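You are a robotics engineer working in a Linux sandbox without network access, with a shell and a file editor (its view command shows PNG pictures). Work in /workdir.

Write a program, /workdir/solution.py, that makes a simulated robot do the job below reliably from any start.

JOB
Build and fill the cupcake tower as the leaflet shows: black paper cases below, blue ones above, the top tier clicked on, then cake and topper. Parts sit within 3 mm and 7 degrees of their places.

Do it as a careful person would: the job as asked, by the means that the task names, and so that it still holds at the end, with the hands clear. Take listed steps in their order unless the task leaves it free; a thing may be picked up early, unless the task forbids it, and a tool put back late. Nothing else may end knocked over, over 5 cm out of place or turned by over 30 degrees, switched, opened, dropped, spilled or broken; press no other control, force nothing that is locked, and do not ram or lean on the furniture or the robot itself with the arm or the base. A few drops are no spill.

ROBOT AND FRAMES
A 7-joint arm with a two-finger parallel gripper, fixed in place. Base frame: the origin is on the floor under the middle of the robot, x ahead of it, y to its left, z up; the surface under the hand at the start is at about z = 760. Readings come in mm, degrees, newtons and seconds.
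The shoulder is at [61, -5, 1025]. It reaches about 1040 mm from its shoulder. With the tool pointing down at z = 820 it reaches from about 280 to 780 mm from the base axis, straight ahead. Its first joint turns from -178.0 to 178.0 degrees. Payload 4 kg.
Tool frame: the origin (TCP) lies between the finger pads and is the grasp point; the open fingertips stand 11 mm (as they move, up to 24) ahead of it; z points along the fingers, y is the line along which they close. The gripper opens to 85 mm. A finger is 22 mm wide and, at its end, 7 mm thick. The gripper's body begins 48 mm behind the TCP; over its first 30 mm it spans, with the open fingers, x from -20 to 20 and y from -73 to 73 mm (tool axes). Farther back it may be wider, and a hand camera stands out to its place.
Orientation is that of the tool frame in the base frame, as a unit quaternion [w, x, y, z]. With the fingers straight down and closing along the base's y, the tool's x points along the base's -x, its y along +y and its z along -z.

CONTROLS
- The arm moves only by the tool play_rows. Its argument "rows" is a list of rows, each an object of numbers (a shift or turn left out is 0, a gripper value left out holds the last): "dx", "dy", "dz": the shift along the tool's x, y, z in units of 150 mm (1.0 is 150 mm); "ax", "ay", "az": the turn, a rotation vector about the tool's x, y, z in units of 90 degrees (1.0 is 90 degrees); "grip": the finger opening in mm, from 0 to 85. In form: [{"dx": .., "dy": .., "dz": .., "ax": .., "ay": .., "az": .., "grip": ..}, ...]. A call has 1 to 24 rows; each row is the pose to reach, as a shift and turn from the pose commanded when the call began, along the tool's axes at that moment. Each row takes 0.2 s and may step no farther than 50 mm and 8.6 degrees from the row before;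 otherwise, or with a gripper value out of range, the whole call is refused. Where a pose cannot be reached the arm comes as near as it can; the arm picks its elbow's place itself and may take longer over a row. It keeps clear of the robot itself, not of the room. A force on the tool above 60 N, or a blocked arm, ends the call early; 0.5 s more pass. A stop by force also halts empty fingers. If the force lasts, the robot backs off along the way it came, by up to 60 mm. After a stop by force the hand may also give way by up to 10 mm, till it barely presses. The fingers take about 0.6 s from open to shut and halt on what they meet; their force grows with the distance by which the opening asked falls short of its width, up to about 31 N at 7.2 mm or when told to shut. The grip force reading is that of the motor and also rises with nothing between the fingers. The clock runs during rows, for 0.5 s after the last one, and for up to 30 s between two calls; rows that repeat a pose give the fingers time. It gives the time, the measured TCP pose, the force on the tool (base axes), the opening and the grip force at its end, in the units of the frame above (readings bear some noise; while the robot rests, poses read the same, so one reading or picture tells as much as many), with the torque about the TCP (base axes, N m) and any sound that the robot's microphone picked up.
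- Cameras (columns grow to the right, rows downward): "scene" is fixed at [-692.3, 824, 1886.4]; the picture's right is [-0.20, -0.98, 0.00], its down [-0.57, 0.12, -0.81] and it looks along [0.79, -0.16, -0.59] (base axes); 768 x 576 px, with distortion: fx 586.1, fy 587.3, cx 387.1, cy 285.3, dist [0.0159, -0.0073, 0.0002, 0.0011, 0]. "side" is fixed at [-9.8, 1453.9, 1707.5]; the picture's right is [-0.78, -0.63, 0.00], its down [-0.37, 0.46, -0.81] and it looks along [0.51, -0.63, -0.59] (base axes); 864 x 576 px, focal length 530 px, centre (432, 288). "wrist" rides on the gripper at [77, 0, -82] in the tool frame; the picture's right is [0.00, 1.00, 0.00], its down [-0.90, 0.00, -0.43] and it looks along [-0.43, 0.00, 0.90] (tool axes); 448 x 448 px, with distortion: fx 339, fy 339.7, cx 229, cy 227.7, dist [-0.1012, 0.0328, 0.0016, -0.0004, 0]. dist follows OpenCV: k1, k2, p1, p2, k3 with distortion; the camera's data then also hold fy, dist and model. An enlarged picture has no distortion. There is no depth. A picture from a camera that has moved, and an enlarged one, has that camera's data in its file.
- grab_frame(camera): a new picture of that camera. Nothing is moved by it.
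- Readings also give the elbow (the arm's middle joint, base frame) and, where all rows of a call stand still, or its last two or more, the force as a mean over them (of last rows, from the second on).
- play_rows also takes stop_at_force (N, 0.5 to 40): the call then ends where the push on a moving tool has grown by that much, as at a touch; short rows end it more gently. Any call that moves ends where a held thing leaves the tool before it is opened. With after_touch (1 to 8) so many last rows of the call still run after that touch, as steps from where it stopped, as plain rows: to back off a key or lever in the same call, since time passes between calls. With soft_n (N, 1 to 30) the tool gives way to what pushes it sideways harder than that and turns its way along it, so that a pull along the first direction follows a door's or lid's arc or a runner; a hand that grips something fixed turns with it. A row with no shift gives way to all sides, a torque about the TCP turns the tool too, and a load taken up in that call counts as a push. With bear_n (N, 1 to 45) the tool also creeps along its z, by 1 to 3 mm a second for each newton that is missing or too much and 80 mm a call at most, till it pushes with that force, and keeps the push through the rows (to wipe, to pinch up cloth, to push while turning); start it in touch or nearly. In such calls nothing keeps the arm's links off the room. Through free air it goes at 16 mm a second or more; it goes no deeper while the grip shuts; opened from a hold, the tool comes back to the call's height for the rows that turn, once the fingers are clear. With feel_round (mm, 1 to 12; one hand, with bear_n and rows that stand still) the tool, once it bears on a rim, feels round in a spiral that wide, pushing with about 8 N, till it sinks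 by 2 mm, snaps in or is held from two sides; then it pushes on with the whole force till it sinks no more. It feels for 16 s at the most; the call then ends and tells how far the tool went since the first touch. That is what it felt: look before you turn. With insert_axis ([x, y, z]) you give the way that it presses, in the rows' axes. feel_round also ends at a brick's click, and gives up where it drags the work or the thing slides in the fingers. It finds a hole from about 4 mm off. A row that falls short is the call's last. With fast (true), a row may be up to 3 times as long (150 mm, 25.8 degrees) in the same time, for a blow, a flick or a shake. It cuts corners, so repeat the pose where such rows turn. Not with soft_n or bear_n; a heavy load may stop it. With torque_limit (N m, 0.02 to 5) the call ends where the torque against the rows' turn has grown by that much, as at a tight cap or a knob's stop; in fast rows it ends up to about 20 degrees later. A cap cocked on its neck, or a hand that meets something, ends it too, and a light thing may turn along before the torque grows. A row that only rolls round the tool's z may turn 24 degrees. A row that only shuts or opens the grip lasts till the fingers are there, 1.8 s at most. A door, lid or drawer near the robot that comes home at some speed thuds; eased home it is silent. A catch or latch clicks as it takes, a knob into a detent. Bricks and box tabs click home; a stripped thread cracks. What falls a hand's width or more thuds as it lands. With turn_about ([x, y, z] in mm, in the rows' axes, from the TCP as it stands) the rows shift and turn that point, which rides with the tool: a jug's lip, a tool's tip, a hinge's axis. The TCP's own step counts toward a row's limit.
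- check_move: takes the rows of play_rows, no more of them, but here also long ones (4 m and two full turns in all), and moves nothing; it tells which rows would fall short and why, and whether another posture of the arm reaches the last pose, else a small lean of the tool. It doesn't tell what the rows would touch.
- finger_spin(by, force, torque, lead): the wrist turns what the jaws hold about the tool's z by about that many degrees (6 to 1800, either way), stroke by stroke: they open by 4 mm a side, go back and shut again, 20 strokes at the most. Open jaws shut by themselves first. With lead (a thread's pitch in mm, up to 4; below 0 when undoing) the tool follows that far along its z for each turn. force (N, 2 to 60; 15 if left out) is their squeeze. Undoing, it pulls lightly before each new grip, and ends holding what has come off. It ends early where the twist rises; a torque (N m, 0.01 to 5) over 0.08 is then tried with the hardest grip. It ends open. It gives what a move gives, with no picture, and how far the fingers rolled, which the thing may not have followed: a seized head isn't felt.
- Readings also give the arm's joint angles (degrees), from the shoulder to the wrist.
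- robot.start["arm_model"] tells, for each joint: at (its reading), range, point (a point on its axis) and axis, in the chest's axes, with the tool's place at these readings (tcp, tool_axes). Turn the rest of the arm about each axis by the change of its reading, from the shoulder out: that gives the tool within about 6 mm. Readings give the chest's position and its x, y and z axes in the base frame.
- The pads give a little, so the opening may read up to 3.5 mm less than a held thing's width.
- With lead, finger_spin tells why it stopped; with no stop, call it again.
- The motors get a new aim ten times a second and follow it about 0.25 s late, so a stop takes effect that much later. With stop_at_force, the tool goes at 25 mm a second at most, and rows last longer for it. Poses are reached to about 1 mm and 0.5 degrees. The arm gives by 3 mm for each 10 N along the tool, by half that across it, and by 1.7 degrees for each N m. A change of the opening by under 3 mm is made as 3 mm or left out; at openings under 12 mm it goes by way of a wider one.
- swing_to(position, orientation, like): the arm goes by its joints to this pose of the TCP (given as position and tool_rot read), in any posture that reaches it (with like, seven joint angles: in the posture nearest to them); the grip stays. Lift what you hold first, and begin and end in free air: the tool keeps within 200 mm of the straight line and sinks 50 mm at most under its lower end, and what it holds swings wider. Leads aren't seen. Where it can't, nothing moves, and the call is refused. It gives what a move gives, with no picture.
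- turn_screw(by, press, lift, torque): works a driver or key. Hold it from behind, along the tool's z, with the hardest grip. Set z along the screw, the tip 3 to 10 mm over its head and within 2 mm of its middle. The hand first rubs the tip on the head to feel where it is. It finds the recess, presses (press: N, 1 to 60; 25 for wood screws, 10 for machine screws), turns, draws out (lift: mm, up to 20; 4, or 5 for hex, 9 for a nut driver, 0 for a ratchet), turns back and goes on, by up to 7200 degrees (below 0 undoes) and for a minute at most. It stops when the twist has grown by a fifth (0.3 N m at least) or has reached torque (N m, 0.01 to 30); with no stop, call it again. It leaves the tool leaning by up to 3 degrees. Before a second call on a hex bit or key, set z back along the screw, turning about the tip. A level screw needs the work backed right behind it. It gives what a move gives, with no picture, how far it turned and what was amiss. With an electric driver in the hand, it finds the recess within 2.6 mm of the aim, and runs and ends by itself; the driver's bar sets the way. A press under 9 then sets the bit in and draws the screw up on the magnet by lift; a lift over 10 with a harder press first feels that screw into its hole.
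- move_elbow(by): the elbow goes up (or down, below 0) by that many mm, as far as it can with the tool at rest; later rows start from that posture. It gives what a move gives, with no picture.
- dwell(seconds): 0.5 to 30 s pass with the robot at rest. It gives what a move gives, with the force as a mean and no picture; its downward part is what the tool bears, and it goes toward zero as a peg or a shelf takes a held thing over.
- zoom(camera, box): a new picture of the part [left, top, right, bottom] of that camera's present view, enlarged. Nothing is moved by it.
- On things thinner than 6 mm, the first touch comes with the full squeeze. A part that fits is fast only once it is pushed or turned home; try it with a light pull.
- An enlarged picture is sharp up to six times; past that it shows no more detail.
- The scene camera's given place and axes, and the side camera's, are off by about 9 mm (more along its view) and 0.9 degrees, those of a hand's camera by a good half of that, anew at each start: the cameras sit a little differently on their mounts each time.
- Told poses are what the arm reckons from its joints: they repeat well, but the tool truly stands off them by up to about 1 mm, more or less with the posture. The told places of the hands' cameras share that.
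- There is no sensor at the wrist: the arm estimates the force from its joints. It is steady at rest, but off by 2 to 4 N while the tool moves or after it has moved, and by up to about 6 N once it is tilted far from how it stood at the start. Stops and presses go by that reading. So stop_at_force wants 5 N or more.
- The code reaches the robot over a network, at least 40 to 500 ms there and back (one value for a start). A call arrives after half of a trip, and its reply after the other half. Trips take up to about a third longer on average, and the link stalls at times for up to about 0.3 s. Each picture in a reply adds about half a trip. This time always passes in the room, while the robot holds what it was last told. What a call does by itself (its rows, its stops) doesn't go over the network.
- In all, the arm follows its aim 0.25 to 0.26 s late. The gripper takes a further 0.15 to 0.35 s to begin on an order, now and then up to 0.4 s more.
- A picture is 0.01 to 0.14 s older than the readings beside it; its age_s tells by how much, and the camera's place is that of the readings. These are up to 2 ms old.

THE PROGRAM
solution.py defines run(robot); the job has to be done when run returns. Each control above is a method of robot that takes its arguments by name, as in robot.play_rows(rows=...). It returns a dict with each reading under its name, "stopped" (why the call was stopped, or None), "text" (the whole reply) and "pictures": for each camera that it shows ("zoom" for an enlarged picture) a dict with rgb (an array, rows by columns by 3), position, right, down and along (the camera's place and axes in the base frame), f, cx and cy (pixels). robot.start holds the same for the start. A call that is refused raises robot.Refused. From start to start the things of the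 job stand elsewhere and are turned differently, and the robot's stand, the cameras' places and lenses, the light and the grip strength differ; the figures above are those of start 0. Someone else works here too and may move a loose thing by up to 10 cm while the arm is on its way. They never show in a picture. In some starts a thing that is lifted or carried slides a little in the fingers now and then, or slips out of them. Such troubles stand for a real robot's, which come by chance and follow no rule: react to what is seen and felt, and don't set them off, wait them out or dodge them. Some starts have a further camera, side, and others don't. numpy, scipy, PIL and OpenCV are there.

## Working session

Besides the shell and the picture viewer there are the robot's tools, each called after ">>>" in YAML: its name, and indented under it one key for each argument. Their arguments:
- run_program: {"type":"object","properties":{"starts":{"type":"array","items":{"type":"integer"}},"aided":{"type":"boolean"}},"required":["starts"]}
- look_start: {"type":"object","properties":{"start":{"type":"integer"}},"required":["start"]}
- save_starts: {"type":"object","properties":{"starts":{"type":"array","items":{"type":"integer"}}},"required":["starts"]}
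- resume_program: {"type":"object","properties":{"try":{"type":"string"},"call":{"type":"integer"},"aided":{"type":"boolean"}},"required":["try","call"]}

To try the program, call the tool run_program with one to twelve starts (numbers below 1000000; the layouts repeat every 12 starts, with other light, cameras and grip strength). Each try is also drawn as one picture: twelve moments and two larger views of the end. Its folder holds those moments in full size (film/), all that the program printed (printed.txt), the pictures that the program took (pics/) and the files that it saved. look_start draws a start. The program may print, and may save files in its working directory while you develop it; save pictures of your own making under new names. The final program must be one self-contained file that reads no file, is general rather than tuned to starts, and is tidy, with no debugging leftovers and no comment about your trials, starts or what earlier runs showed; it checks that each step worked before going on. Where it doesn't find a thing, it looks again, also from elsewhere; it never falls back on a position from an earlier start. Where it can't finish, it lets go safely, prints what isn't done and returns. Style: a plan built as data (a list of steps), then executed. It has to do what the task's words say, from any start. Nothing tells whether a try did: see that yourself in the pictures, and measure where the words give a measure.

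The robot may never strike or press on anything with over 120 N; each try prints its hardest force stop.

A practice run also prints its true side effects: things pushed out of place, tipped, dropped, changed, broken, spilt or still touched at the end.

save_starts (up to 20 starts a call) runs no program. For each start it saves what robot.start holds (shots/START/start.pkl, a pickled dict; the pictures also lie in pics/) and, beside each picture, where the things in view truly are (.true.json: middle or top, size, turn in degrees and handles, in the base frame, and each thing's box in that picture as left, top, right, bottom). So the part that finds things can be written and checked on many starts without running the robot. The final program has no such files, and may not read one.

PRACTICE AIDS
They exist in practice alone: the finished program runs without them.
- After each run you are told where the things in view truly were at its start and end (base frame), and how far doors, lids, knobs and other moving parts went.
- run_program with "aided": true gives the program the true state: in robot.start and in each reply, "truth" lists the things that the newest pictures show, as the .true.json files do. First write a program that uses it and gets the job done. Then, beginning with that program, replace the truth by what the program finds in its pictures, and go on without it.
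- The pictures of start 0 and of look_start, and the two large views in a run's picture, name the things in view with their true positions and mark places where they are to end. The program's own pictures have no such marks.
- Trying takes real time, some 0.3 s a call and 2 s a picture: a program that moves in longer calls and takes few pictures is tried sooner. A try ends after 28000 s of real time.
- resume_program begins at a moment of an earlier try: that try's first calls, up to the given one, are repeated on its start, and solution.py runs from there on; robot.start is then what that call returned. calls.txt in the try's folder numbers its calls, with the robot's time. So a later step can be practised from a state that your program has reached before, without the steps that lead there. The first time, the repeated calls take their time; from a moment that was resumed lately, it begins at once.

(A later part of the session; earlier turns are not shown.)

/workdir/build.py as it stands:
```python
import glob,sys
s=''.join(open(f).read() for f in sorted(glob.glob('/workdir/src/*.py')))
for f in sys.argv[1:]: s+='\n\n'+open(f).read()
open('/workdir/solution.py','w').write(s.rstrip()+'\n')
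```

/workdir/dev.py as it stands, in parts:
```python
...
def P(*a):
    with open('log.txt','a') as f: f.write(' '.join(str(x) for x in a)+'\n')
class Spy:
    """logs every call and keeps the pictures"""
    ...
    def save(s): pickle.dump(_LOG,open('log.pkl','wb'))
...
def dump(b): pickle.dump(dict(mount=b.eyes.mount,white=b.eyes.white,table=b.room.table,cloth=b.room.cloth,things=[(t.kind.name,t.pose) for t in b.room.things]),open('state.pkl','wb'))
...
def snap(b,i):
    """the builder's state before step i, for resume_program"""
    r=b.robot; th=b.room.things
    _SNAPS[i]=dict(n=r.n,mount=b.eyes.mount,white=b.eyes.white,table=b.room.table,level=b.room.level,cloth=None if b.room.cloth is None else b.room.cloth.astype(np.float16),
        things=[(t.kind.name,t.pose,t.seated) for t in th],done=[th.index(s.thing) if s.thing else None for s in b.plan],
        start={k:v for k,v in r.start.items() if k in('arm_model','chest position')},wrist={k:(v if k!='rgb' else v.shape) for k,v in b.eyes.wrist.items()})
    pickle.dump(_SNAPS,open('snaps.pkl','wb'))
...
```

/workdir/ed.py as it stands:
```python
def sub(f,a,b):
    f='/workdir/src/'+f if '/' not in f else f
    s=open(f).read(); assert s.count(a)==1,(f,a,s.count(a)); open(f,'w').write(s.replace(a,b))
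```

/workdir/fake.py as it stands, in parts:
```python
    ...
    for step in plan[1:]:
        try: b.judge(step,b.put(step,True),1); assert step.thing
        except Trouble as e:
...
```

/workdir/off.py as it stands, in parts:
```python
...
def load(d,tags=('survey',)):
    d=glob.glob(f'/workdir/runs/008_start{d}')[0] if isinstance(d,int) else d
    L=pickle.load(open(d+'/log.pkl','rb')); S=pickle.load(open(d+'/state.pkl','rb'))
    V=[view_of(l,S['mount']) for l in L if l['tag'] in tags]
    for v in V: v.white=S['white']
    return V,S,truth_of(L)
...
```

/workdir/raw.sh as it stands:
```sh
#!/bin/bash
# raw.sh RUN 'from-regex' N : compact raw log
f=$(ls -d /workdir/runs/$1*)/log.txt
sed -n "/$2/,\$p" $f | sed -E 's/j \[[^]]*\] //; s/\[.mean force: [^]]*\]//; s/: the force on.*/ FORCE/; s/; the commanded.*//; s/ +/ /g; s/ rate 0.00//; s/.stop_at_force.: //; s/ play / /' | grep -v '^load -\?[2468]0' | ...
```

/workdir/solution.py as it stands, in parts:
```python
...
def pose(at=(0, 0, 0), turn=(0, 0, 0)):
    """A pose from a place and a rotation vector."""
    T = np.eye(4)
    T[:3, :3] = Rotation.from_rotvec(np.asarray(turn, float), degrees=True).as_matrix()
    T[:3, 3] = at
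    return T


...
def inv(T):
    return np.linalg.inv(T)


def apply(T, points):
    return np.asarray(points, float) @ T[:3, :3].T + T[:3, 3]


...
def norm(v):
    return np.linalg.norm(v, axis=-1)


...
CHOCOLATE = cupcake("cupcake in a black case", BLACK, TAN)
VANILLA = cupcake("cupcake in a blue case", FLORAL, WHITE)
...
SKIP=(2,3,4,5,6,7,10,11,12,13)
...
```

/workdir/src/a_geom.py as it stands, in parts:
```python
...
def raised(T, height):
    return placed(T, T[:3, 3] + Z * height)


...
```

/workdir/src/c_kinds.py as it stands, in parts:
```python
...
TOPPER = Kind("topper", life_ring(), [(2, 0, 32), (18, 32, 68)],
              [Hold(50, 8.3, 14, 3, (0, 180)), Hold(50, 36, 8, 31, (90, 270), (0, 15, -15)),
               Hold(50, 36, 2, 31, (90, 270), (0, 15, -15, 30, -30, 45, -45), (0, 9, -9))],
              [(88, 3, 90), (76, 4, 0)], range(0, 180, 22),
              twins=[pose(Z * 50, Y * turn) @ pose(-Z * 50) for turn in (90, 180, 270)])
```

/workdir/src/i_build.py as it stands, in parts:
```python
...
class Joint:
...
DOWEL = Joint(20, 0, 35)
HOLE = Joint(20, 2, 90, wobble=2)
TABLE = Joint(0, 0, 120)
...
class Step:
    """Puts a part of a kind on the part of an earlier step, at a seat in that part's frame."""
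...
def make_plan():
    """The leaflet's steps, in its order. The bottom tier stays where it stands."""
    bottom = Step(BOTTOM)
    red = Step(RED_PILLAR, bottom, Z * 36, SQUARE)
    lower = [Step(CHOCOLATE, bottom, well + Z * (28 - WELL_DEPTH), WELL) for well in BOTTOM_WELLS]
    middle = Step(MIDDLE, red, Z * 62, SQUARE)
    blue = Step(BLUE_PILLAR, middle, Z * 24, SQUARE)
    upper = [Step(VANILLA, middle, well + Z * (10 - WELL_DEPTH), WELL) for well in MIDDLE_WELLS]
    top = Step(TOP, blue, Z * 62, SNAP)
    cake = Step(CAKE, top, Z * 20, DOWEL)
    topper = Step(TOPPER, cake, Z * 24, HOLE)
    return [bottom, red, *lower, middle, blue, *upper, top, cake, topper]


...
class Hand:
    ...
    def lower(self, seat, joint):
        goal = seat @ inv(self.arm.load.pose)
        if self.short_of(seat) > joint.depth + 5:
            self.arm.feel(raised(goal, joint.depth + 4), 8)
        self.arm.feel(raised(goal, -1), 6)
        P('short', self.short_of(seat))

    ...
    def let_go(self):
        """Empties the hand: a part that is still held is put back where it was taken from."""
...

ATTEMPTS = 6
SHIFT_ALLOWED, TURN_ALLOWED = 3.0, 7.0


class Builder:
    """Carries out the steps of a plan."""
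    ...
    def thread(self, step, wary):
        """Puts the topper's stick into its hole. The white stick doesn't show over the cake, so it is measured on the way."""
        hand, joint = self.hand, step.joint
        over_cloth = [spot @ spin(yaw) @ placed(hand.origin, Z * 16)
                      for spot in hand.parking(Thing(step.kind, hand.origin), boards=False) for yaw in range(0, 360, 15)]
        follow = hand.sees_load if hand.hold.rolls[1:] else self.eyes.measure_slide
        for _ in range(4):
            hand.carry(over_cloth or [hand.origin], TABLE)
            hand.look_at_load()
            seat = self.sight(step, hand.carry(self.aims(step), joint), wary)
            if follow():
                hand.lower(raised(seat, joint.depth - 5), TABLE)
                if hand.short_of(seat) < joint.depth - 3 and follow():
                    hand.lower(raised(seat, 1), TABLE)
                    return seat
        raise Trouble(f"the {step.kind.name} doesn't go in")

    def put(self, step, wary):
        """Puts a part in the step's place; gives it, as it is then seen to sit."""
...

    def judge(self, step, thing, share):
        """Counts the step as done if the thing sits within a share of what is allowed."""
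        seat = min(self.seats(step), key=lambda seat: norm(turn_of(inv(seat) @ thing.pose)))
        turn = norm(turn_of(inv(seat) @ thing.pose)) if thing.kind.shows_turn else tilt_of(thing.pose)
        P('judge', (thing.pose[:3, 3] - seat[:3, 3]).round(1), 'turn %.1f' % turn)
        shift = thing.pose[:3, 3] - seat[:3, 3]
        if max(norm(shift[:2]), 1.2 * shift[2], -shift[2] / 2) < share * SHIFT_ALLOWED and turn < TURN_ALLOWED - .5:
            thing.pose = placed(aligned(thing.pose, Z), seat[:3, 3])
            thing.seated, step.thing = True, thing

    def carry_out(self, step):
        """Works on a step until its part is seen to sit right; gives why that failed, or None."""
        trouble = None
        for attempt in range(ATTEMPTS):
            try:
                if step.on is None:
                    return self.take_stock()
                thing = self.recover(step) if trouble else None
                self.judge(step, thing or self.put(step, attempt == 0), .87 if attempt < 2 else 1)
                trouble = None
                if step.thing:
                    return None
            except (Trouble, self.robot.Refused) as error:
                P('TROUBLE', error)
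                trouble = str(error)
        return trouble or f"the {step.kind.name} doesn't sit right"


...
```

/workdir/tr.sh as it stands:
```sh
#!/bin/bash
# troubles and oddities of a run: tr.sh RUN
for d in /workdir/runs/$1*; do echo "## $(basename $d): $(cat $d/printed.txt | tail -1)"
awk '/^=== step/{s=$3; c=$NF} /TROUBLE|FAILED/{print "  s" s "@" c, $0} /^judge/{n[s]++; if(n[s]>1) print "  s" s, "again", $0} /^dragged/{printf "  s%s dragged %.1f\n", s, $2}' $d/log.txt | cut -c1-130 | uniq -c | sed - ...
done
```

>>> run_program:
  starts: [49,52,54,55,57,58]
  aided: true

```text
start 49: the program ran to its end; ended at 646 s after 319 calls; force stops 0; side effects: none; picture: runs/035_start49/film.png
truly, at the start (base frame, mm): bottom tier middle [438.0, 496.0, 784.0], turned -46.0 degrees; mini chocolate cupcake middle [314.0, 622.0, 793.0], turned -50.0 degrees; mini chocolate cupcake middle [271.0, 695.0, 793.0], turned -48.0 degrees; mini chocolate cupcake middle [164.0, 703.0, 793.0], turned -81.0 degrees; mini chocolate cupcake middle [262.0, 588.0, 793.0], turned -44.0 degrees; mini chocolate cupcake middle [52.0, 690.0, 793.0], turned 85.0 degrees; mini chocolate cupcake middle [113.0, 616.0, 793.0], turned 156.0 degrees; mini vanilla cupcake middle [222.0, 753.0, 793.0], turned -73.0 degrees; mini vanilla cupcake middle [136.0, 819.0, 793.0], turned -89.0 degrees; mini vanilla cupcake middle [213.0, 645.0, 793.0], turned -69.0 degrees; mini vanilla cupcake middle [208.0, 501.0, 793.0], turned 170.0 degrees; red banded pillar middle [456.0, 244.0, 806.0], turned 88.0 degrees; blue banded pillar middle [525.0, 205.0, 804.0], turned -43.0 degrees; middle tier middle [595.0, 310.0, 787.0], turned -43.0 degrees; little iced cake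 middle [570.0, 129.0, 791.0], turned 106.0 degrees; life ring topper middle [655.0, 100.0, 804.0], turned -43.0 degrees
truly, at the end (base frame, mm): bottom tier middle [438.0, 496.0, 784.0], turned -46.0 degrees; mini chocolate cupcake middle [314.0, 622.0, 793.0], turned -50.0 degrees; mini chocolate cupcake middle [271.0, 695.0, 793.0], turned -48.0 degrees; mini chocolate cupcake middle [164.0, 703.0, 793.0], turned -81.0 degrees; mini chocolate cupcake middle [262.0, 588.0, 793.0], turned -44.0 degrees; mini chocolate cupcake middle [52.0, 690.0, 793.0], turned 85.0 degrees; mini chocolate cupcake middle [113.0, 616.0, 793.0], turned 156.0 degrees; mini vanilla cupcake middle [222.0, 753.0, 793.0], turned -73.0 degrees; mini vanilla cupcake middle [136.0, 819.0, 793.0], turned -89.0 degrees; mini vanilla cupcake middle [213.0, 645.0, 793.0], turned -69.0 degrees; mini vanilla cupcake middle [208.0, 501.0, 793.0], turned 170.0 degrees; red banded pillar middle [439.0, 496.0, 833.0], turned 134.0 degrees; blue banded pillar middle [439.0, 497.0, 917.0], turned 41.0 degrees; middle tier middle [439.0, 497.0, 876.0], turned -46.0 degrees; little iced cake middle [439.0, 497.0, 986.0], turned 75.0 degrees; life ring topper middle [438.0, 497.0, 1023.0], turned -45.0 degrees
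[4] [3] [4] [2] [3] DONE

start 52: the program ran to its end; ended at 817 s after 334 calls; force stops 0; side effects: none; picture: runs/035_start52/film.png
truly, at the start (base frame, mm): bottom tier middle [463.0, 449.0, 784.0], turned -46.0 degrees; mini chocolate cupcake middle [180.0, 664.0, 793.0], turned -127.0 degrees; mini chocolate cupcake middle [296.0, 666.0, 793.0], turned -44.0 degrees; mini chocolate cupcake middle [196.0, 526.0, 793.0], turned -66.0 degrees; mini chocolate cupcake middle [341.0, 593.0, 793.0], turned 49.0 degrees; mini chocolate cupcake middle [39.0, 670.0, 793.0], turned -10.0 degrees; mini chocolate cupcake middle [127.0, 620.0, 793.0], turned -139.0 degrees; mini vanilla cupcake middle [243.0, 721.0, 793.0], turned -69.0 degrees; mini vanilla cupcake middle [136.0, 723.0, 793.0], turned -32.0 degrees; mini vanilla cupcake middle [272.0, 563.0, 793.0], turned -15.0 degrees; mini vanilla cupcake middle [280.0, 438.0, 781.0], turned 38.0 degrees; red banded pillar middle [486.0, 231.0, 806.0], turned -179.0 degrees; blue banded pillar middle [542.0, 194.0, 804.0], turned -36.0 degrees; middle tier middle [631.0, 269.0, 787.0], turned -43.0 degrees; little iced cake middle [608.0, 87.0, 791.0], turned -23.0 degrees; life ring topper middle [691.0, 59.0, 804.0], turned -43.0 degrees
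truly, at the end (base frame, mm): bottom tier middle [463.0, 449.0, 784.0], turned -46.0 degrees; mini chocolate cupcake middle [180.0, 664.0, 793.0], turned -127.0 degrees; mini chocolate cupcake middle [296.0, 666.0, 793.0], turned -44.0 degrees; mini chocolate cupcake middle [196.0, 526.0, 793.0], turned -66.0 degrees; mini chocolate cupcake middle [341.0, 593.0, 793.0], turned 49.0 degrees; mini chocolate cupcake middle [39.0, 670.0, 793.0], turned -10.0 degrees; mini chocolate cupcake middle [127.0, 620.0, 793.0], turned -139.0 degrees; mini vanilla cupcake middle [243.0, 721.0, 793.0], turned -69.0 degrees; mini vanilla cupcake middle [136.0, 723.0, 793.0], turned -32.0 degrees; mini vanilla cupcake middle [272.0, 563.0, 793.0], turned -15.0 degrees; mini vanilla cupcake middle [280.0, 438.0, 781.0], turned 38.0 degrees; red banded pillar middle [463.0, 448.0, 833.0], turned -137.0 degrees; blue banded pillar middle [464.0, 449.0, 917.0], turned 39.0 degrees; middle tier middle [464.0, 449.0, 876.0], turned -48.0 degrees; little iced cake middle [464.0, 448.0, 986.0], turned -25.0 degrees; life ring topper middle [465.0, 446.0, 1023.0], turned -46.0 degrees
[2] [4] [2] [4] [6] DONE

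start 54: the program ran to its end; ended at 643 s after 337 calls; force stops 0; side effects: none; picture: runs/035_start54/film.png
truly, at the start (base frame, mm): bottom tier middle [347.0, 477.0, 784.0], turned -122.0 degrees; mini chocolate cupcake middle [80.0, 810.0, 793.0], turned -77.0 degrees; mini chocolate cupcake middle [192.0, 707.0, 793.0], turned -40.0 degrees; mini chocolate cupcake middle [85.0, 702.0, 793.0], turned -73.0 degrees; mini chocolate cupcake middle [215.0, 618.0, 793.0], turned 131.0 degrees; mini chocolate cupcake middle [-14.0, 675.0, 793.0], turned -11.0 degrees; mini chocolate cupcake middle [64.0, 567.0, 793.0], turned 70.0 degrees; mini vanilla cupcake middle [136.0, 759.0, 793.0], turned -65.0 degrees; mini vanilla cupcake middle [0.0, 780.0, 793.0], turned -161.0 degrees; mini vanilla cupcake middle [117.0, 624.0, 793.0], turned 32.0 degrees; mini vanilla cupcake middle [158.0, 544.0, 793.0], turned 53.0 degrees; red banded pillar middle [395.0, 253.0, 806.0], turned -46.0 degrees; blue banded pillar middle [430.0, 200.0, 804.0], turned 106.0 degrees; middle tier middle [516.0, 307.0, 787.0], turned -46.0 degrees; little iced cake middle [487.0, 161.0, 791.0], turned -136.0 degrees; life ring topper middle [563.0, 94.0, 804.0], turned -46.0 degrees
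truly, at the end (base frame, mm): bottom tier middle [347.0, 477.0, 784.0], turned -122.0 degrees; mini chocolate cupcake middle [80.0, 810.0, 793.0], turned -77.0 degrees; mini chocolate cupcake middle [192.0, 707.0, 793.0], turned -40.0 degrees; mini chocolate cupcake middle [85.0, 702.0, 793.0], turned -73.0 degrees; mini chocolate cupcake middle [215.0, 618.0, 793.0], turned 131.0 degrees; mini chocolate cupcake middle [-14.0, 675.0, 793.0], turned -11.0 degrees; mini chocolate cupcake middle [64.0, 567.0, 793.0], turned 70.0 degrees; mini vanilla cupcake middle [136.0, 759.0, 793.0], turned -65.0 degrees; mini vanilla cupcake middle [0.0, 780.0, 793.0], turned -161.0 degrees; mini vanilla cupcake middle [117.0, 624.0, 793.0], turned 32.0 degrees; mini vanilla cupcake middle [158.0, 544.0, 793.0], turned 53.0 degrees; red banded pillar middle [347.0, 478.0, 833.0], turned -31.0 degrees; blue banded pillar middle [347.0, 478.0, 917.0], turned -124.0 degrees; middle tier middle [347.0, 478.0, 876.0], turned -31.0 degrees; little iced cake middle [346.0, 478.0, 986.0], turned -137.0 degrees; life ring topper middle [346.0, 476.0, 1023.0], turned 58.0 degrees
[3] [2] [3] [4] [4] DONE

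start 55: the program ran to its end; ended at 807 s after 351 calls; force stops 0; side effects: none; picture: runs/035_start55/film.png
truly, at the start (base frame, mm): bottom tier middle [525.0, 10.0, 784.0], turned -92.0 degrees; mini chocolate cupcake middle [591.0, 419.0, 793.0], turned -125.0 degrees; mini chocolate cupcake middle [591.0, 267.0, 793.0], turned -88.0 degrees; mini chocolate cupcake middle [407.0, 459.0, 793.0], turned 169.0 degrees; mini chocolate cupcake middle [538.0, 193.0, 793.0], turned 91.0 degrees; mini chocolate cupcake middle [408.0, 373.0, 793.0], turned 5.0 degrees; mini chocolate cupcake middle [429.0, 282.0, 793.0], turned 1.0 degrees; mini vanilla cupcake middle [505.0, 367.0, 793.0], turned 173.0 degrees; mini vanilla cupcake middle [513.0, 440.0, 793.0], turned 118.0 degrees; mini vanilla cupcake middle [515.0, 267.0, 793.0], turned -109.0 degrees; mini vanilla cupcake middle [434.0, 164.0, 793.0], turned 10.0 degrees; red banded pillar middle [426.0, -185.0, 806.0], turned 127.0 degrees; blue banded pillar middle [413.0, -256.0, 804.0], turned 60.0 degrees; middle tier middle [537.0, -225.0, 787.0], turned -93.0 degrees; little iced cake middle [445.0, -333.0, 791.0], turned -93.0 degrees; life ring topper middle [415.0, -405.0, 804.0], turned -93.0 degrees
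truly, at the end (base frame, mm): bottom tier middle [525.0, 10.0, 784.0], turned -92.0 degrees; mini chocolate cupcake middle [591.0, 419.0, 793.0], turned -125.0 degrees; mini chocolate cupcake middle [591.0, 267.0, 793.0], turned -88.0 degrees; mini chocolate cupcake middle [407.0, 459.0, 793.0], turned 169.0 degrees; mini chocolate cupcake middle [538.0, 193.0, 793.0], turned 91.0 degrees; mini chocolate cupcake middle [408.0, 373.0, 793.0], turned 5.0 degrees; mini chocolate cupcake middle [429.0, 282.0, 793.0], turned 1.0 degrees; mini vanilla cupcake middle [505.0, 367.0, 793.0], turned 173.0 degrees; mini vanilla cupcake middle [513.0, 440.0, 793.0], turned 118.0 degrees; mini vanilla cupcake middle [515.0, 267.0, 793.0], turned -109.0 degrees; mini vanilla cupcake middle [434.0, 164.0, 793.0], turned 10.0 degrees; red banded pillar middle [525.0, 10.0, 833.0], turned 178.0 degrees; blue banded pillar middle [525.0, 10.0, 917.0], turned 91.0 degrees; middle tier middle [525.0, 10.0, 876.0], turned -91.0 degrees; little iced cake middle [524.0, 10.0, 986.0], turned -95.0 degrees; life ring topper middle [523.0, 10.0, 1023.0], turned -92.0 degrees
[4] [5] [2] [2] [1] DONE

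start 57: the program ran to its end; ended at 671 s after 328 calls; force stops 0; side effects: none; picture: runs/035_start57/film.png
truly, at the start (base frame, mm): bottom tier middle [446.0, 415.0, 784.0], turned -45.0 degrees; mini chocolate cupcake middle [122.0, 746.0, 793.0], turned -79.0 degrees; mini chocolate cupcake middle [232.0, 641.0, 793.0], turned -42.0 degrees; mini chocolate cupcake middle [80.0, 581.0, 793.0], turned -17.0 degrees; mini chocolate cupcake middle [301.0, 548.0, 793.0], turned 37.0 degrees; mini chocolate cupcake middle [17.0, 636.0, 793.0], turned -71.0 degrees; mini chocolate cupcake middle [127.0, 531.0, 793.0], turned -34.0 degrees; mini vanilla cupcake middle [126.0, 638.0, 793.0], turned -171.0 degrees; mini vanilla cupcake middle [42.0, 703.0, 793.0], turned -129.0 degrees; mini vanilla cupcake middle [179.0, 586.0, 793.0], turned -63.0 degrees; mini vanilla cupcake middle [228.0, 406.0, 781.0], turned -175.0 degrees; red banded pillar middle [460.0, 162.0, 806.0], turned 102.0 degrees; blue banded pillar middle [533.0, 130.0, 804.0], turned -42.0 degrees; middle tier middle [601.0, 235.0, 787.0], turned -42.0 degrees; little iced cake middle [595.0, 64.0, 791.0], turned 172.0 degrees; life ring topper middle [663.0, 26.0, 804.0], turned -42.0 degrees
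truly, at the end (base frame, mm): bottom tier middle [446.0, 415.0, 784.0], turned -45.0 degrees; mini chocolate cupcake middle [122.0, 746.0, 793.0], turned -79.0 degrees; mini chocolate cupcake middle [232.0, 641.0, 793.0], turned -42.0 degrees; mini chocolate cupcake middle [80.0, 581.0, 793.0], turned -17.0 degrees; mini chocolate cupcake middle [301.0, 548.0, 793.0], turned 37.0 degrees; mini chocolate cupcake middle [17.0, 636.0, 793.0], turned -71.0 degrees; mini chocolate cupcake middle [127.0, 531.0, 793.0], turned -34.0 degrees; mini vanilla cupcake middle [126.0, 638.0, 793.0], turned -171.0 degrees; mini vanilla cupcake middle [42.0, 703.0, 793.0], turned -129.0 degrees; mini vanilla cupcake middle [179.0, 586.0, 793.0], turned -63.0 degrees; mini vanilla cupcake middle [228.0, 406.0, 781.0], turned -175.0 degrees; red banded pillar middle [447.0, 415.0, 833.0], turned 135.0 degrees; blue banded pillar middle [447.0, 415.0, 917.0], turned 42.0 degrees; middle tier middle [447.0, 415.0, 876.0], turned -46.0 degrees; little iced cake middle [448.0, 415.0, 986.0], turned 170.0 degrees; life ring topper middle [446.0, 414.0, 1023.0], turned -46.0 degrees
[3] [4] [3] [5] [4] DONE

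start 58: the program ran to its end; ended at 619 s after 320 calls; force stops 0; side effects: none; picture: runs/035_start58/film.png
truly, at the start (base frame, mm): bottom tier middle [507.0, 418.0, 784.0], turned -49.0 degrees; mini chocolate cupcake middle [178.0, 728.0, 793.0], turned 6.0 degrees; mini chocolate cupcake middle [326.0, 634.0, 793.0], turned -40.0 degrees; mini chocolate cupcake middle [219.0, 627.0, 793.0], turned -73.0 degrees; mini chocolate cupcake middle [362.0, 518.0, 793.0], turned -106.0 degrees; mini chocolate cupcake middle [153.0, 585.0, 793.0], turned -166.0 degrees; mini chocolate cupcake middle [210.0, 505.0, 793.0], turned 73.0 degrees; mini vanilla cupcake middle [269.0, 684.0, 793.0], turned -65.0 degrees; mini vanilla cupcake middle [36.0, 664.0, 781.0], turned 55.0 degrees; mini vanilla cupcake middle [275.0, 577.0, 793.0], turned -61.0 degrees; mini vanilla cupcake middle [297.0, 456.0, 793.0], turned -72.0 degrees; red banded pillar middle [543.0, 197.0, 806.0], turned -45.0 degrees; blue banded pillar middle [593.0, 115.0, 804.0], turned 135.0 degrees; middle tier middle [663.0, 252.0, 787.0], turned -45.0 degrees; little iced cake middle [655.0, 78.0, 791.0], turned -147.0 degrees; life ring topper middle [714.0, 40.0, 804.0], turned -45.0 degrees
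truly, at the end (base frame, mm): bottom tier middle [507.0, 418.0, 784.0], turned -49.0 degrees; mini chocolate cupcake middle [178.0, 728.0, 793.0], turned 6.0 degrees; mini chocolate cupcake middle [326.0, 634.0, 793.0], turned -40.0 degrees; mini chocolate cupcake middle [219.0, 627.0, 793.0], turned -73.0 degrees; mini chocolate cupcake middle [362.0, 518.0, 793.0], turned -106.0 degrees; mini chocolate cupcake middle [153.0, 585.0, 793.0], turned -166.0 degrees; mini chocolate cupcake middle [210.0, 505.0, 793.0], turned 73.0 degrees; mini vanilla cupcake middle [269.0, 684.0, 793.0], turned -65.0 degrees; mini vanilla cupcake middle [36.0, 664.0, 781.0], turned 55.0 degrees; mini vanilla cupcake middle [275.0, 577.0, 793.0], turned -61.0 degrees; mini vanilla cupcake middle [297.0, 456.0, 793.0], turned -72.0 degrees; red banded pillar middle [508.0, 418.0, 833.0], turned 42.0 degrees; blue banded pillar middle [508.0, 418.0, 917.0], turned -134.0 degrees; middle tier middle [508.0, 418.0, 876.0], turned -47.0 degrees; little iced cake middle [507.0, 419.0, 986.0], turned -151.0 degrees; life ring topper middle [507.0, 416.0, 1023.0], turned -48.0 degrees
[2] [3] [3] [2] [5] DONE
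```

```bash
cd /workdir; ./tr.sh 035; grep -h twins runs/035*/log.txt; python3 - <<'E'
from ed import sub
sub('i_build.py','''SHIFT_ALLOWED, TURN_ALLOWED = 3.0, 7.0
''','''CLOSE_FIT, FAIR_FIT = (2.6, 5.0), (3.0, 6.5)        # mm and degrees; a part is first put again if it is just fair
''')
sub('i_build.py','''    def judge(self, step, thing, share):
        """Counts the step as done if the thing sits within a share of what is allowed."""
''','''    def judge(self, step, thing, most_shift, most_turn):
        """Counts the step as done if the thing sits well enough."""
''')
sub('i_build.py','''< share * SHIFT_ALLOWED and turn < TURN_ALLOWED - .5:''','''< most_shift and turn < most_turn:''')
sub('i_build.py','''self.put(step, attempt == 0), .87 if attempt < 2 else 1)''','''self.put(step, attempt == 0), *(CLOSE_FIT if attempt < 2 else FAIR_FIT))''')
sub('/workdir/fake.py','b.put(step,True),1)','b.put(step,True),*FAIR_FIT)')
E
grep -h '^judge' runs/034*/log.txt | awk '{print $NF}' | sort -n | tail -25 | tr '\n' ' '
```

```text
## 035_start49: [4] [3] [4] [2] [3] DONE
s9 dragged -0.6
s16 again judge [ 0.3 -0.7  1.2] turn 3.2
s16 again judge [ 0.3 -0.5  1.1] turn 3.5
s16 again judge [-0.4 -0.6  1.4] turn 2.8
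s16 again judge [ 1.  -0.6  0.9] turn 3.2
## 035_start52: [2] [4] [2] [4] [6] DONE
s9 dragged -1.2
s16 again judge [ 0.4 -2.3  1. ] turn 6.0
s16 again judge [ 0.5 -0.   1.1] turn 2.6
s16 again judge [ 1.1 -1.4  1.2] turn 4.6
s16 again judge [-0.1 -0.1  1.1] turn 5.4
## 035_start54: [3] [2] [3] [4] [4] DONE
s9 dragged 7.5
s9 dragged 1.9
s9 dragged -0.4
s16 again judge [-0.7 -0.3  1.2] turn 3.3
s16 again judge [-0.4  0.3  0.9] turn 3.3
s16 again judge [-1.2  0.1  1.1] turn 4.6
s16 again judge [-0.4  0.5  0.8] turn 4.3
## 035_start55: [4] [5] [2] [2] [1] DONE
s9 dragged 0.3
s16 again judge [ 0.1 -0.8  2. ] turn 3.7
s16 again judge [-0.4 -0.3  1.5] turn 1.9
s16 again judge [-0.1 -0.8  1.5] turn 2.4
s16 again judge [-0.5 -0.6  1.5] turn 1.3
## 035_start57: [3] [4] [3] [5] [4] DONE
s9 dragged 0.8
s16 again judge [ 0.8 -0.5  1.2] turn 4.0
s16 again judge [-0.8 -0.5  1.4] turn 3.8
s16 again judge [ 0.7 -0.5  1.4] turn 4.8
s16 again judge [ 0.8 -0.3  1.2] turn 4.4
## 035_start58: [2] [3] [3] [2] [5] DONE
s9 dragged 0.6
s16 again judge [0.6 0.  2. ] turn 3.8
s16 again judge [ 0.3 -0.2  2.1] turn 3.8
s16 again judge [ 0.8 -0.2  2. ] turn 3.3
s16 again judge [-0.7  0.2  1.7] turn 5.5
2.4 2.4 2.4 2.4 2.5 2.6 2.6 2.7 2.8 2.9 2.9 2.9 3.5 3.7 4.1 4.6 4.6 4.9 5.7 5.7 5.8 5.8 6.1 6.5 6.9 
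```

```bash
cd /workdir && python3 - <<'E'
from ed import sub
sub('i_build.py','HOLE = Joint(20, 2, 90, wobble=2)','HOLE = Joint(19, 2, 90, wobble=2)')
sub('i_build.py','topper = Step(TOPPER, cake, Z * 24, HOLE)','topper = Step(TOPPER, cake, Z * 25, HOLE)')
sub('i_build.py','hand.lower(raised(seat, 1), TABLE)','hand.lower(seat, TABLE)')
E
./raw.sh 034_start56 '#339 ' 42 | grep -v 'pic\|move 0' | cut -c1-135; echo; grep -B9 'has slipped' runs/034_start52/log.txt | grep -v '^load\|^slide' | tail -3 | cut -c1-100;  ./raw.sh 034_start52 '=== step 7 ' 26 | grep -A8 'g=40.7' | cut -c1-130; ./raw.sh 032_start37 '=== step 14 ' 24 | grep -A5 'g=0.0' | cut -c1-130
```

```text
 #339 4 g=85.0 769.8 [690.6, 37.1, 920.8] F [0.7, -0.9, 0.5] o 85.0 0.1 ']
 #341 22 775.3 [687.0, -28.2, 921.5] F [1.1, 1.1, 0.2] o 85.0 0.0 
 #342 22 780.4 [683.7, -92.3, 920.7] F [0.1, 1.2, 0.5] o 85.0 0.1 
 #343 3 781.7 [682.9, -99.7, 921.7] F [0.0, 1.4, -0.6] o 85.0 0.0 
measure anded pillar [775.1 -5.3 775.8] y-96.9 t89.9 d [ 1.8 -0.7 0.4] [-0.1 0.1 0.1] met 0.95 rate 0.91
 #345 4 g=52.0 784.1 [683.0, -99.6, 921.5] F [-0.2, 1.3, -0.1] o 52.3 0.0 ']
 #346 22 789.3 [698.6, -112.6, 921.3] F [1.0, 1.8, -0.4] o 52.3 0.0 
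 #347 15 793.0 [707.5, -122.4, 921.4] F [1.2, 3.3, -2.0] o 52.3 0.1 
 #348 3 794.3 [708.3, -122.1, 828.9] F [0.8, 1.7, -1.2] o 52.3 0.1 
measure anded pillar [775.1 -4.5 775.6] y-113.6 t89.6 d [ 0. 0.8 -0.2] [-0.3 0.2 0.1] met 0.94 rate 0.94
 #350 2 795.8 [716.8, -106.6, 817.7] F [0.9, 2.0, -1.1] o 52.3 0.0 
 #351 5 {7} 798.7 [738.3, -68.1, 785.0] F [0.5, 2.7, -2.3] o 52.3 0.2 
 #352 4 g=0.0 800.8 [738.4, -67.7, 785.3] F [1.9, 1.5, -2.2] o 31.2 27.9 ']
 #353 4 802.3 [738.4, -67.9, 813.6] F [0.1, 2.0, -2.2] o 31.2 27.8 
 #355 6 806.0 [738.1, -67.6, 900.2] F [1.0, 2.4, -2.4] o 0.0 18.2 stopped in row 5: the held thing left the tool
TROUBLE the blue banded pillar has slipped
 #356 4 g=44.0 808.1 [738.0, -67.5, 900.3] F [1.0, 2.3, -1.9] o 43.7 0.1 ']
 #357 7 810.1 [707.3, -120.8, 944.4] F [1.8, 2.5, -1.7] o 43.7 0.1 
 #358 22 815.3 [537.8, 253.6, 1080.4] F [0.0, 1.5, 0.8] o 43.7 0.0 
 #359 6 817.1 [490.7, 355.6, 1118.6] F [-0.9, 1.2, -0.1] o 43.7 0.1 
 #360 4 g=85.0 819.2 [490.8, 355.2, 1118.4] F [-1.0, 1.3, -0.1] o 85.0 0.0 ']
 #362 22 824.7 [398.3, 430.9, 1119.0] F [-1.3, -1.0, 0.2] o 85.0 0.1 
 #363 19 829.1 [318.3, 495.7, 1118.8] F [0.5, 1.9, -1.0] o 85.0 0.0 
measure middle tier [445. 475.4 857.5] y42.2 t0.0 d [-0.3 -0.2 0.1] [-0. 0. -0.] met 0.73 rate 0.98
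 #365 4 831.5 [347.6, 465.5, 1063.0] F [1.2, 1.4, 0.2] o 85.0 0.1 
 #367 22 837.0 [398.0, 424.3, 1063.4] F [-1.1, 1.3, 0.9] o 85.0 0.1 
 #368 22 842.1 [448.8, 384.7, 1063.0] F [-1.2, 1.2, 0.1] o 85.0 0.0 
 #369 3 843.4 [455.8, 378.2, 1063.1] F [-0.4, 1.8, 0.4] o 85.0 0.1 
measure anded pillar [442.6 475.3 881.1] y-47.6 t0.9 d [-2.4 -0. -0.3] [0.3 0.8 0. ] met 0.08 rate 0.15
measure anded pillar [447.6 470.8 883.8] y-47.7 t5.2 d [ 2.5 -4.6 2.3] [1.1 5.1 0. ] met 0.20 rate 0.18
 #371 21 849.3 [198.6, 624.0, 1058.4] F [0.7, 0.2, 1.0] o 85.0 0.1 
 #373 8 851.9 [429.7, 521.9, 1059.4] F [-1.9, 1.6, 0.7] o 85.0 0.0 

TROUBLE the cupcake in a black case has slipped
--
TROUBLE the cupcake in a black case has slipped
 #214 20 g=40.7 547.8 [296.9, 664.3, 805.2] F [0.1, 0.9, 2.3] o 41.6 1.0 ']
 #215 4 550.1 [296.9, 664.2, 833.2] F [-0.5, 0.4, -0.8] o 49.7 1.3 stopped in row 4: the held thing left the tool
 #216 pic 64 load [94, 152, 390, 448]
load a black case [-6. 0.2 35.7] y-14.7 t168.2 d [-0.9 0.1 0.1] [ 28.4 -0.8 -147. ] met 0.10
slide 15.5 0.55
load a black case [-6.8 -0.5 57.4] y120.3 t170.7 d [-1.7 -0.6 21.8] [ 2.9 0.7 -14.4] met 0.66
load a black case [-8.1 -0.4 32.8] y-11.9 t160.9 d [-3. -0.4 -2.8] [ 37.2 -2.4 -141.8] met 0.14
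 #217 1 552.9 [296.8, 664.2, 833.1] F [-0.6, 0.4, -0.8] o 41.2 0.0 
 #218 6 555.5 [296.7, 664.3, 933.1] F [0.2, 0.7, 0.3] o 41.2 0.0 
 #368 4 g=0.0 787.1 [675.0, 186.4, 819.2] F [0.7, 0.2, 0.7] o 12.4 31.8 ']
 #369 4 789.5 [675.7, 185.6, 846.5] F [1.2, 0.2, 0.5] o 12.4 32.0 
 #370 10 791.3 [675.2, 185.2, 923.8] F [1.4, 0.8, -0.2] o 0.0 25.9 stopped in row 5: the held thing left the tool
TROUBLE the top tier has slipped
 #371 4 g=25.0 793.3 [675.2, 185.3, 923.9] F [1.4, 0.9, -0.2] o 24.8 0.1 ']
 #372 7 795.5 [662.2, 185.7, 997.6] F [1.6, 0.6, -1.9] o 24.8 0.0 
```

```bash
cd /workdir && cat > exp14.py <<'E'
# lets parts fall on purpose, to exercise the recovery
RATE={'cup':.2,'other':.4}; SKIP=()
def run(robot):
    robot=Spy(robot); b=Builder(robot,make_plan()); rng=np.random.default_rng(int(abs(robot.start['position'][0]*10+robot.start['pictures']['wrist']['rgb'].sum()))); left=[None]; orig=b.arm.play; out=[]
    def play(poses,grip=None,**opt):
        if left[0] is not None and b.arm.load is not None and grip is None and not opt:
            cum=np.cumsum(norm(np.diff(np.array([b.arm.command]+list(poses))[:,:3,3],axis=0)))
            if cum[-1]>left[0]:
                k=int(np.argmax(cum>left[0])); left[0]=None; hold=b.hand.hold; orig(poses[:k+1])
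                P('DROP',b.arm.load.kind.name,apply(inv(b.room.table),(b.arm.pose@b.arm.load.pose)[:3,3]).round()); out.append(str(i))
                orig([b.arm.command]*3,hold.width+14); orig([b.arm.command]*4,hold.squeeze)
                if not b.arm.load.kind.soft: return "the held thing left the tool"
                return orig(poses[k+1:]) if len(poses)>k+1 else None
            left[0]-=cum[-1]
        return orig(poses,grip,**opt)
    b.arm.play=play
    try:
        for i,step in enumerate(b.plan):
            if i in SKIP: continue
            cup=step.kind in (CHOCOLATE,VANILLA)
            left[0]=rng.uniform(40,380) if i and rng.random()<RATE['cup' if cup else 'other'] else None
            snap(b,i); P('=== step',i,step.kind.name,'call',robot.n); f=b.carry_out(step)
            if i==0: dump(b)
            if f:
                b.hand.let_go(); P('FAILED',f); out.append('FAILED %d'%i)
                if not cup: break
        print('drops',*out)
    finally: robot.save()
E
python3 - <<'E'
from ed import sub
sub('i_build.py','ATTEMPTS = 6','ATTEMPTS = 6')
E
sed -i 's/\/TROUBLE|FAILED\//\/TROUBLE|FAILED|DROP\//' tr.sh; python3 build.py dev.py exp14.py; echo 'ATTEMPTS=4' >> solution.py
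```

```text
(no output)
```

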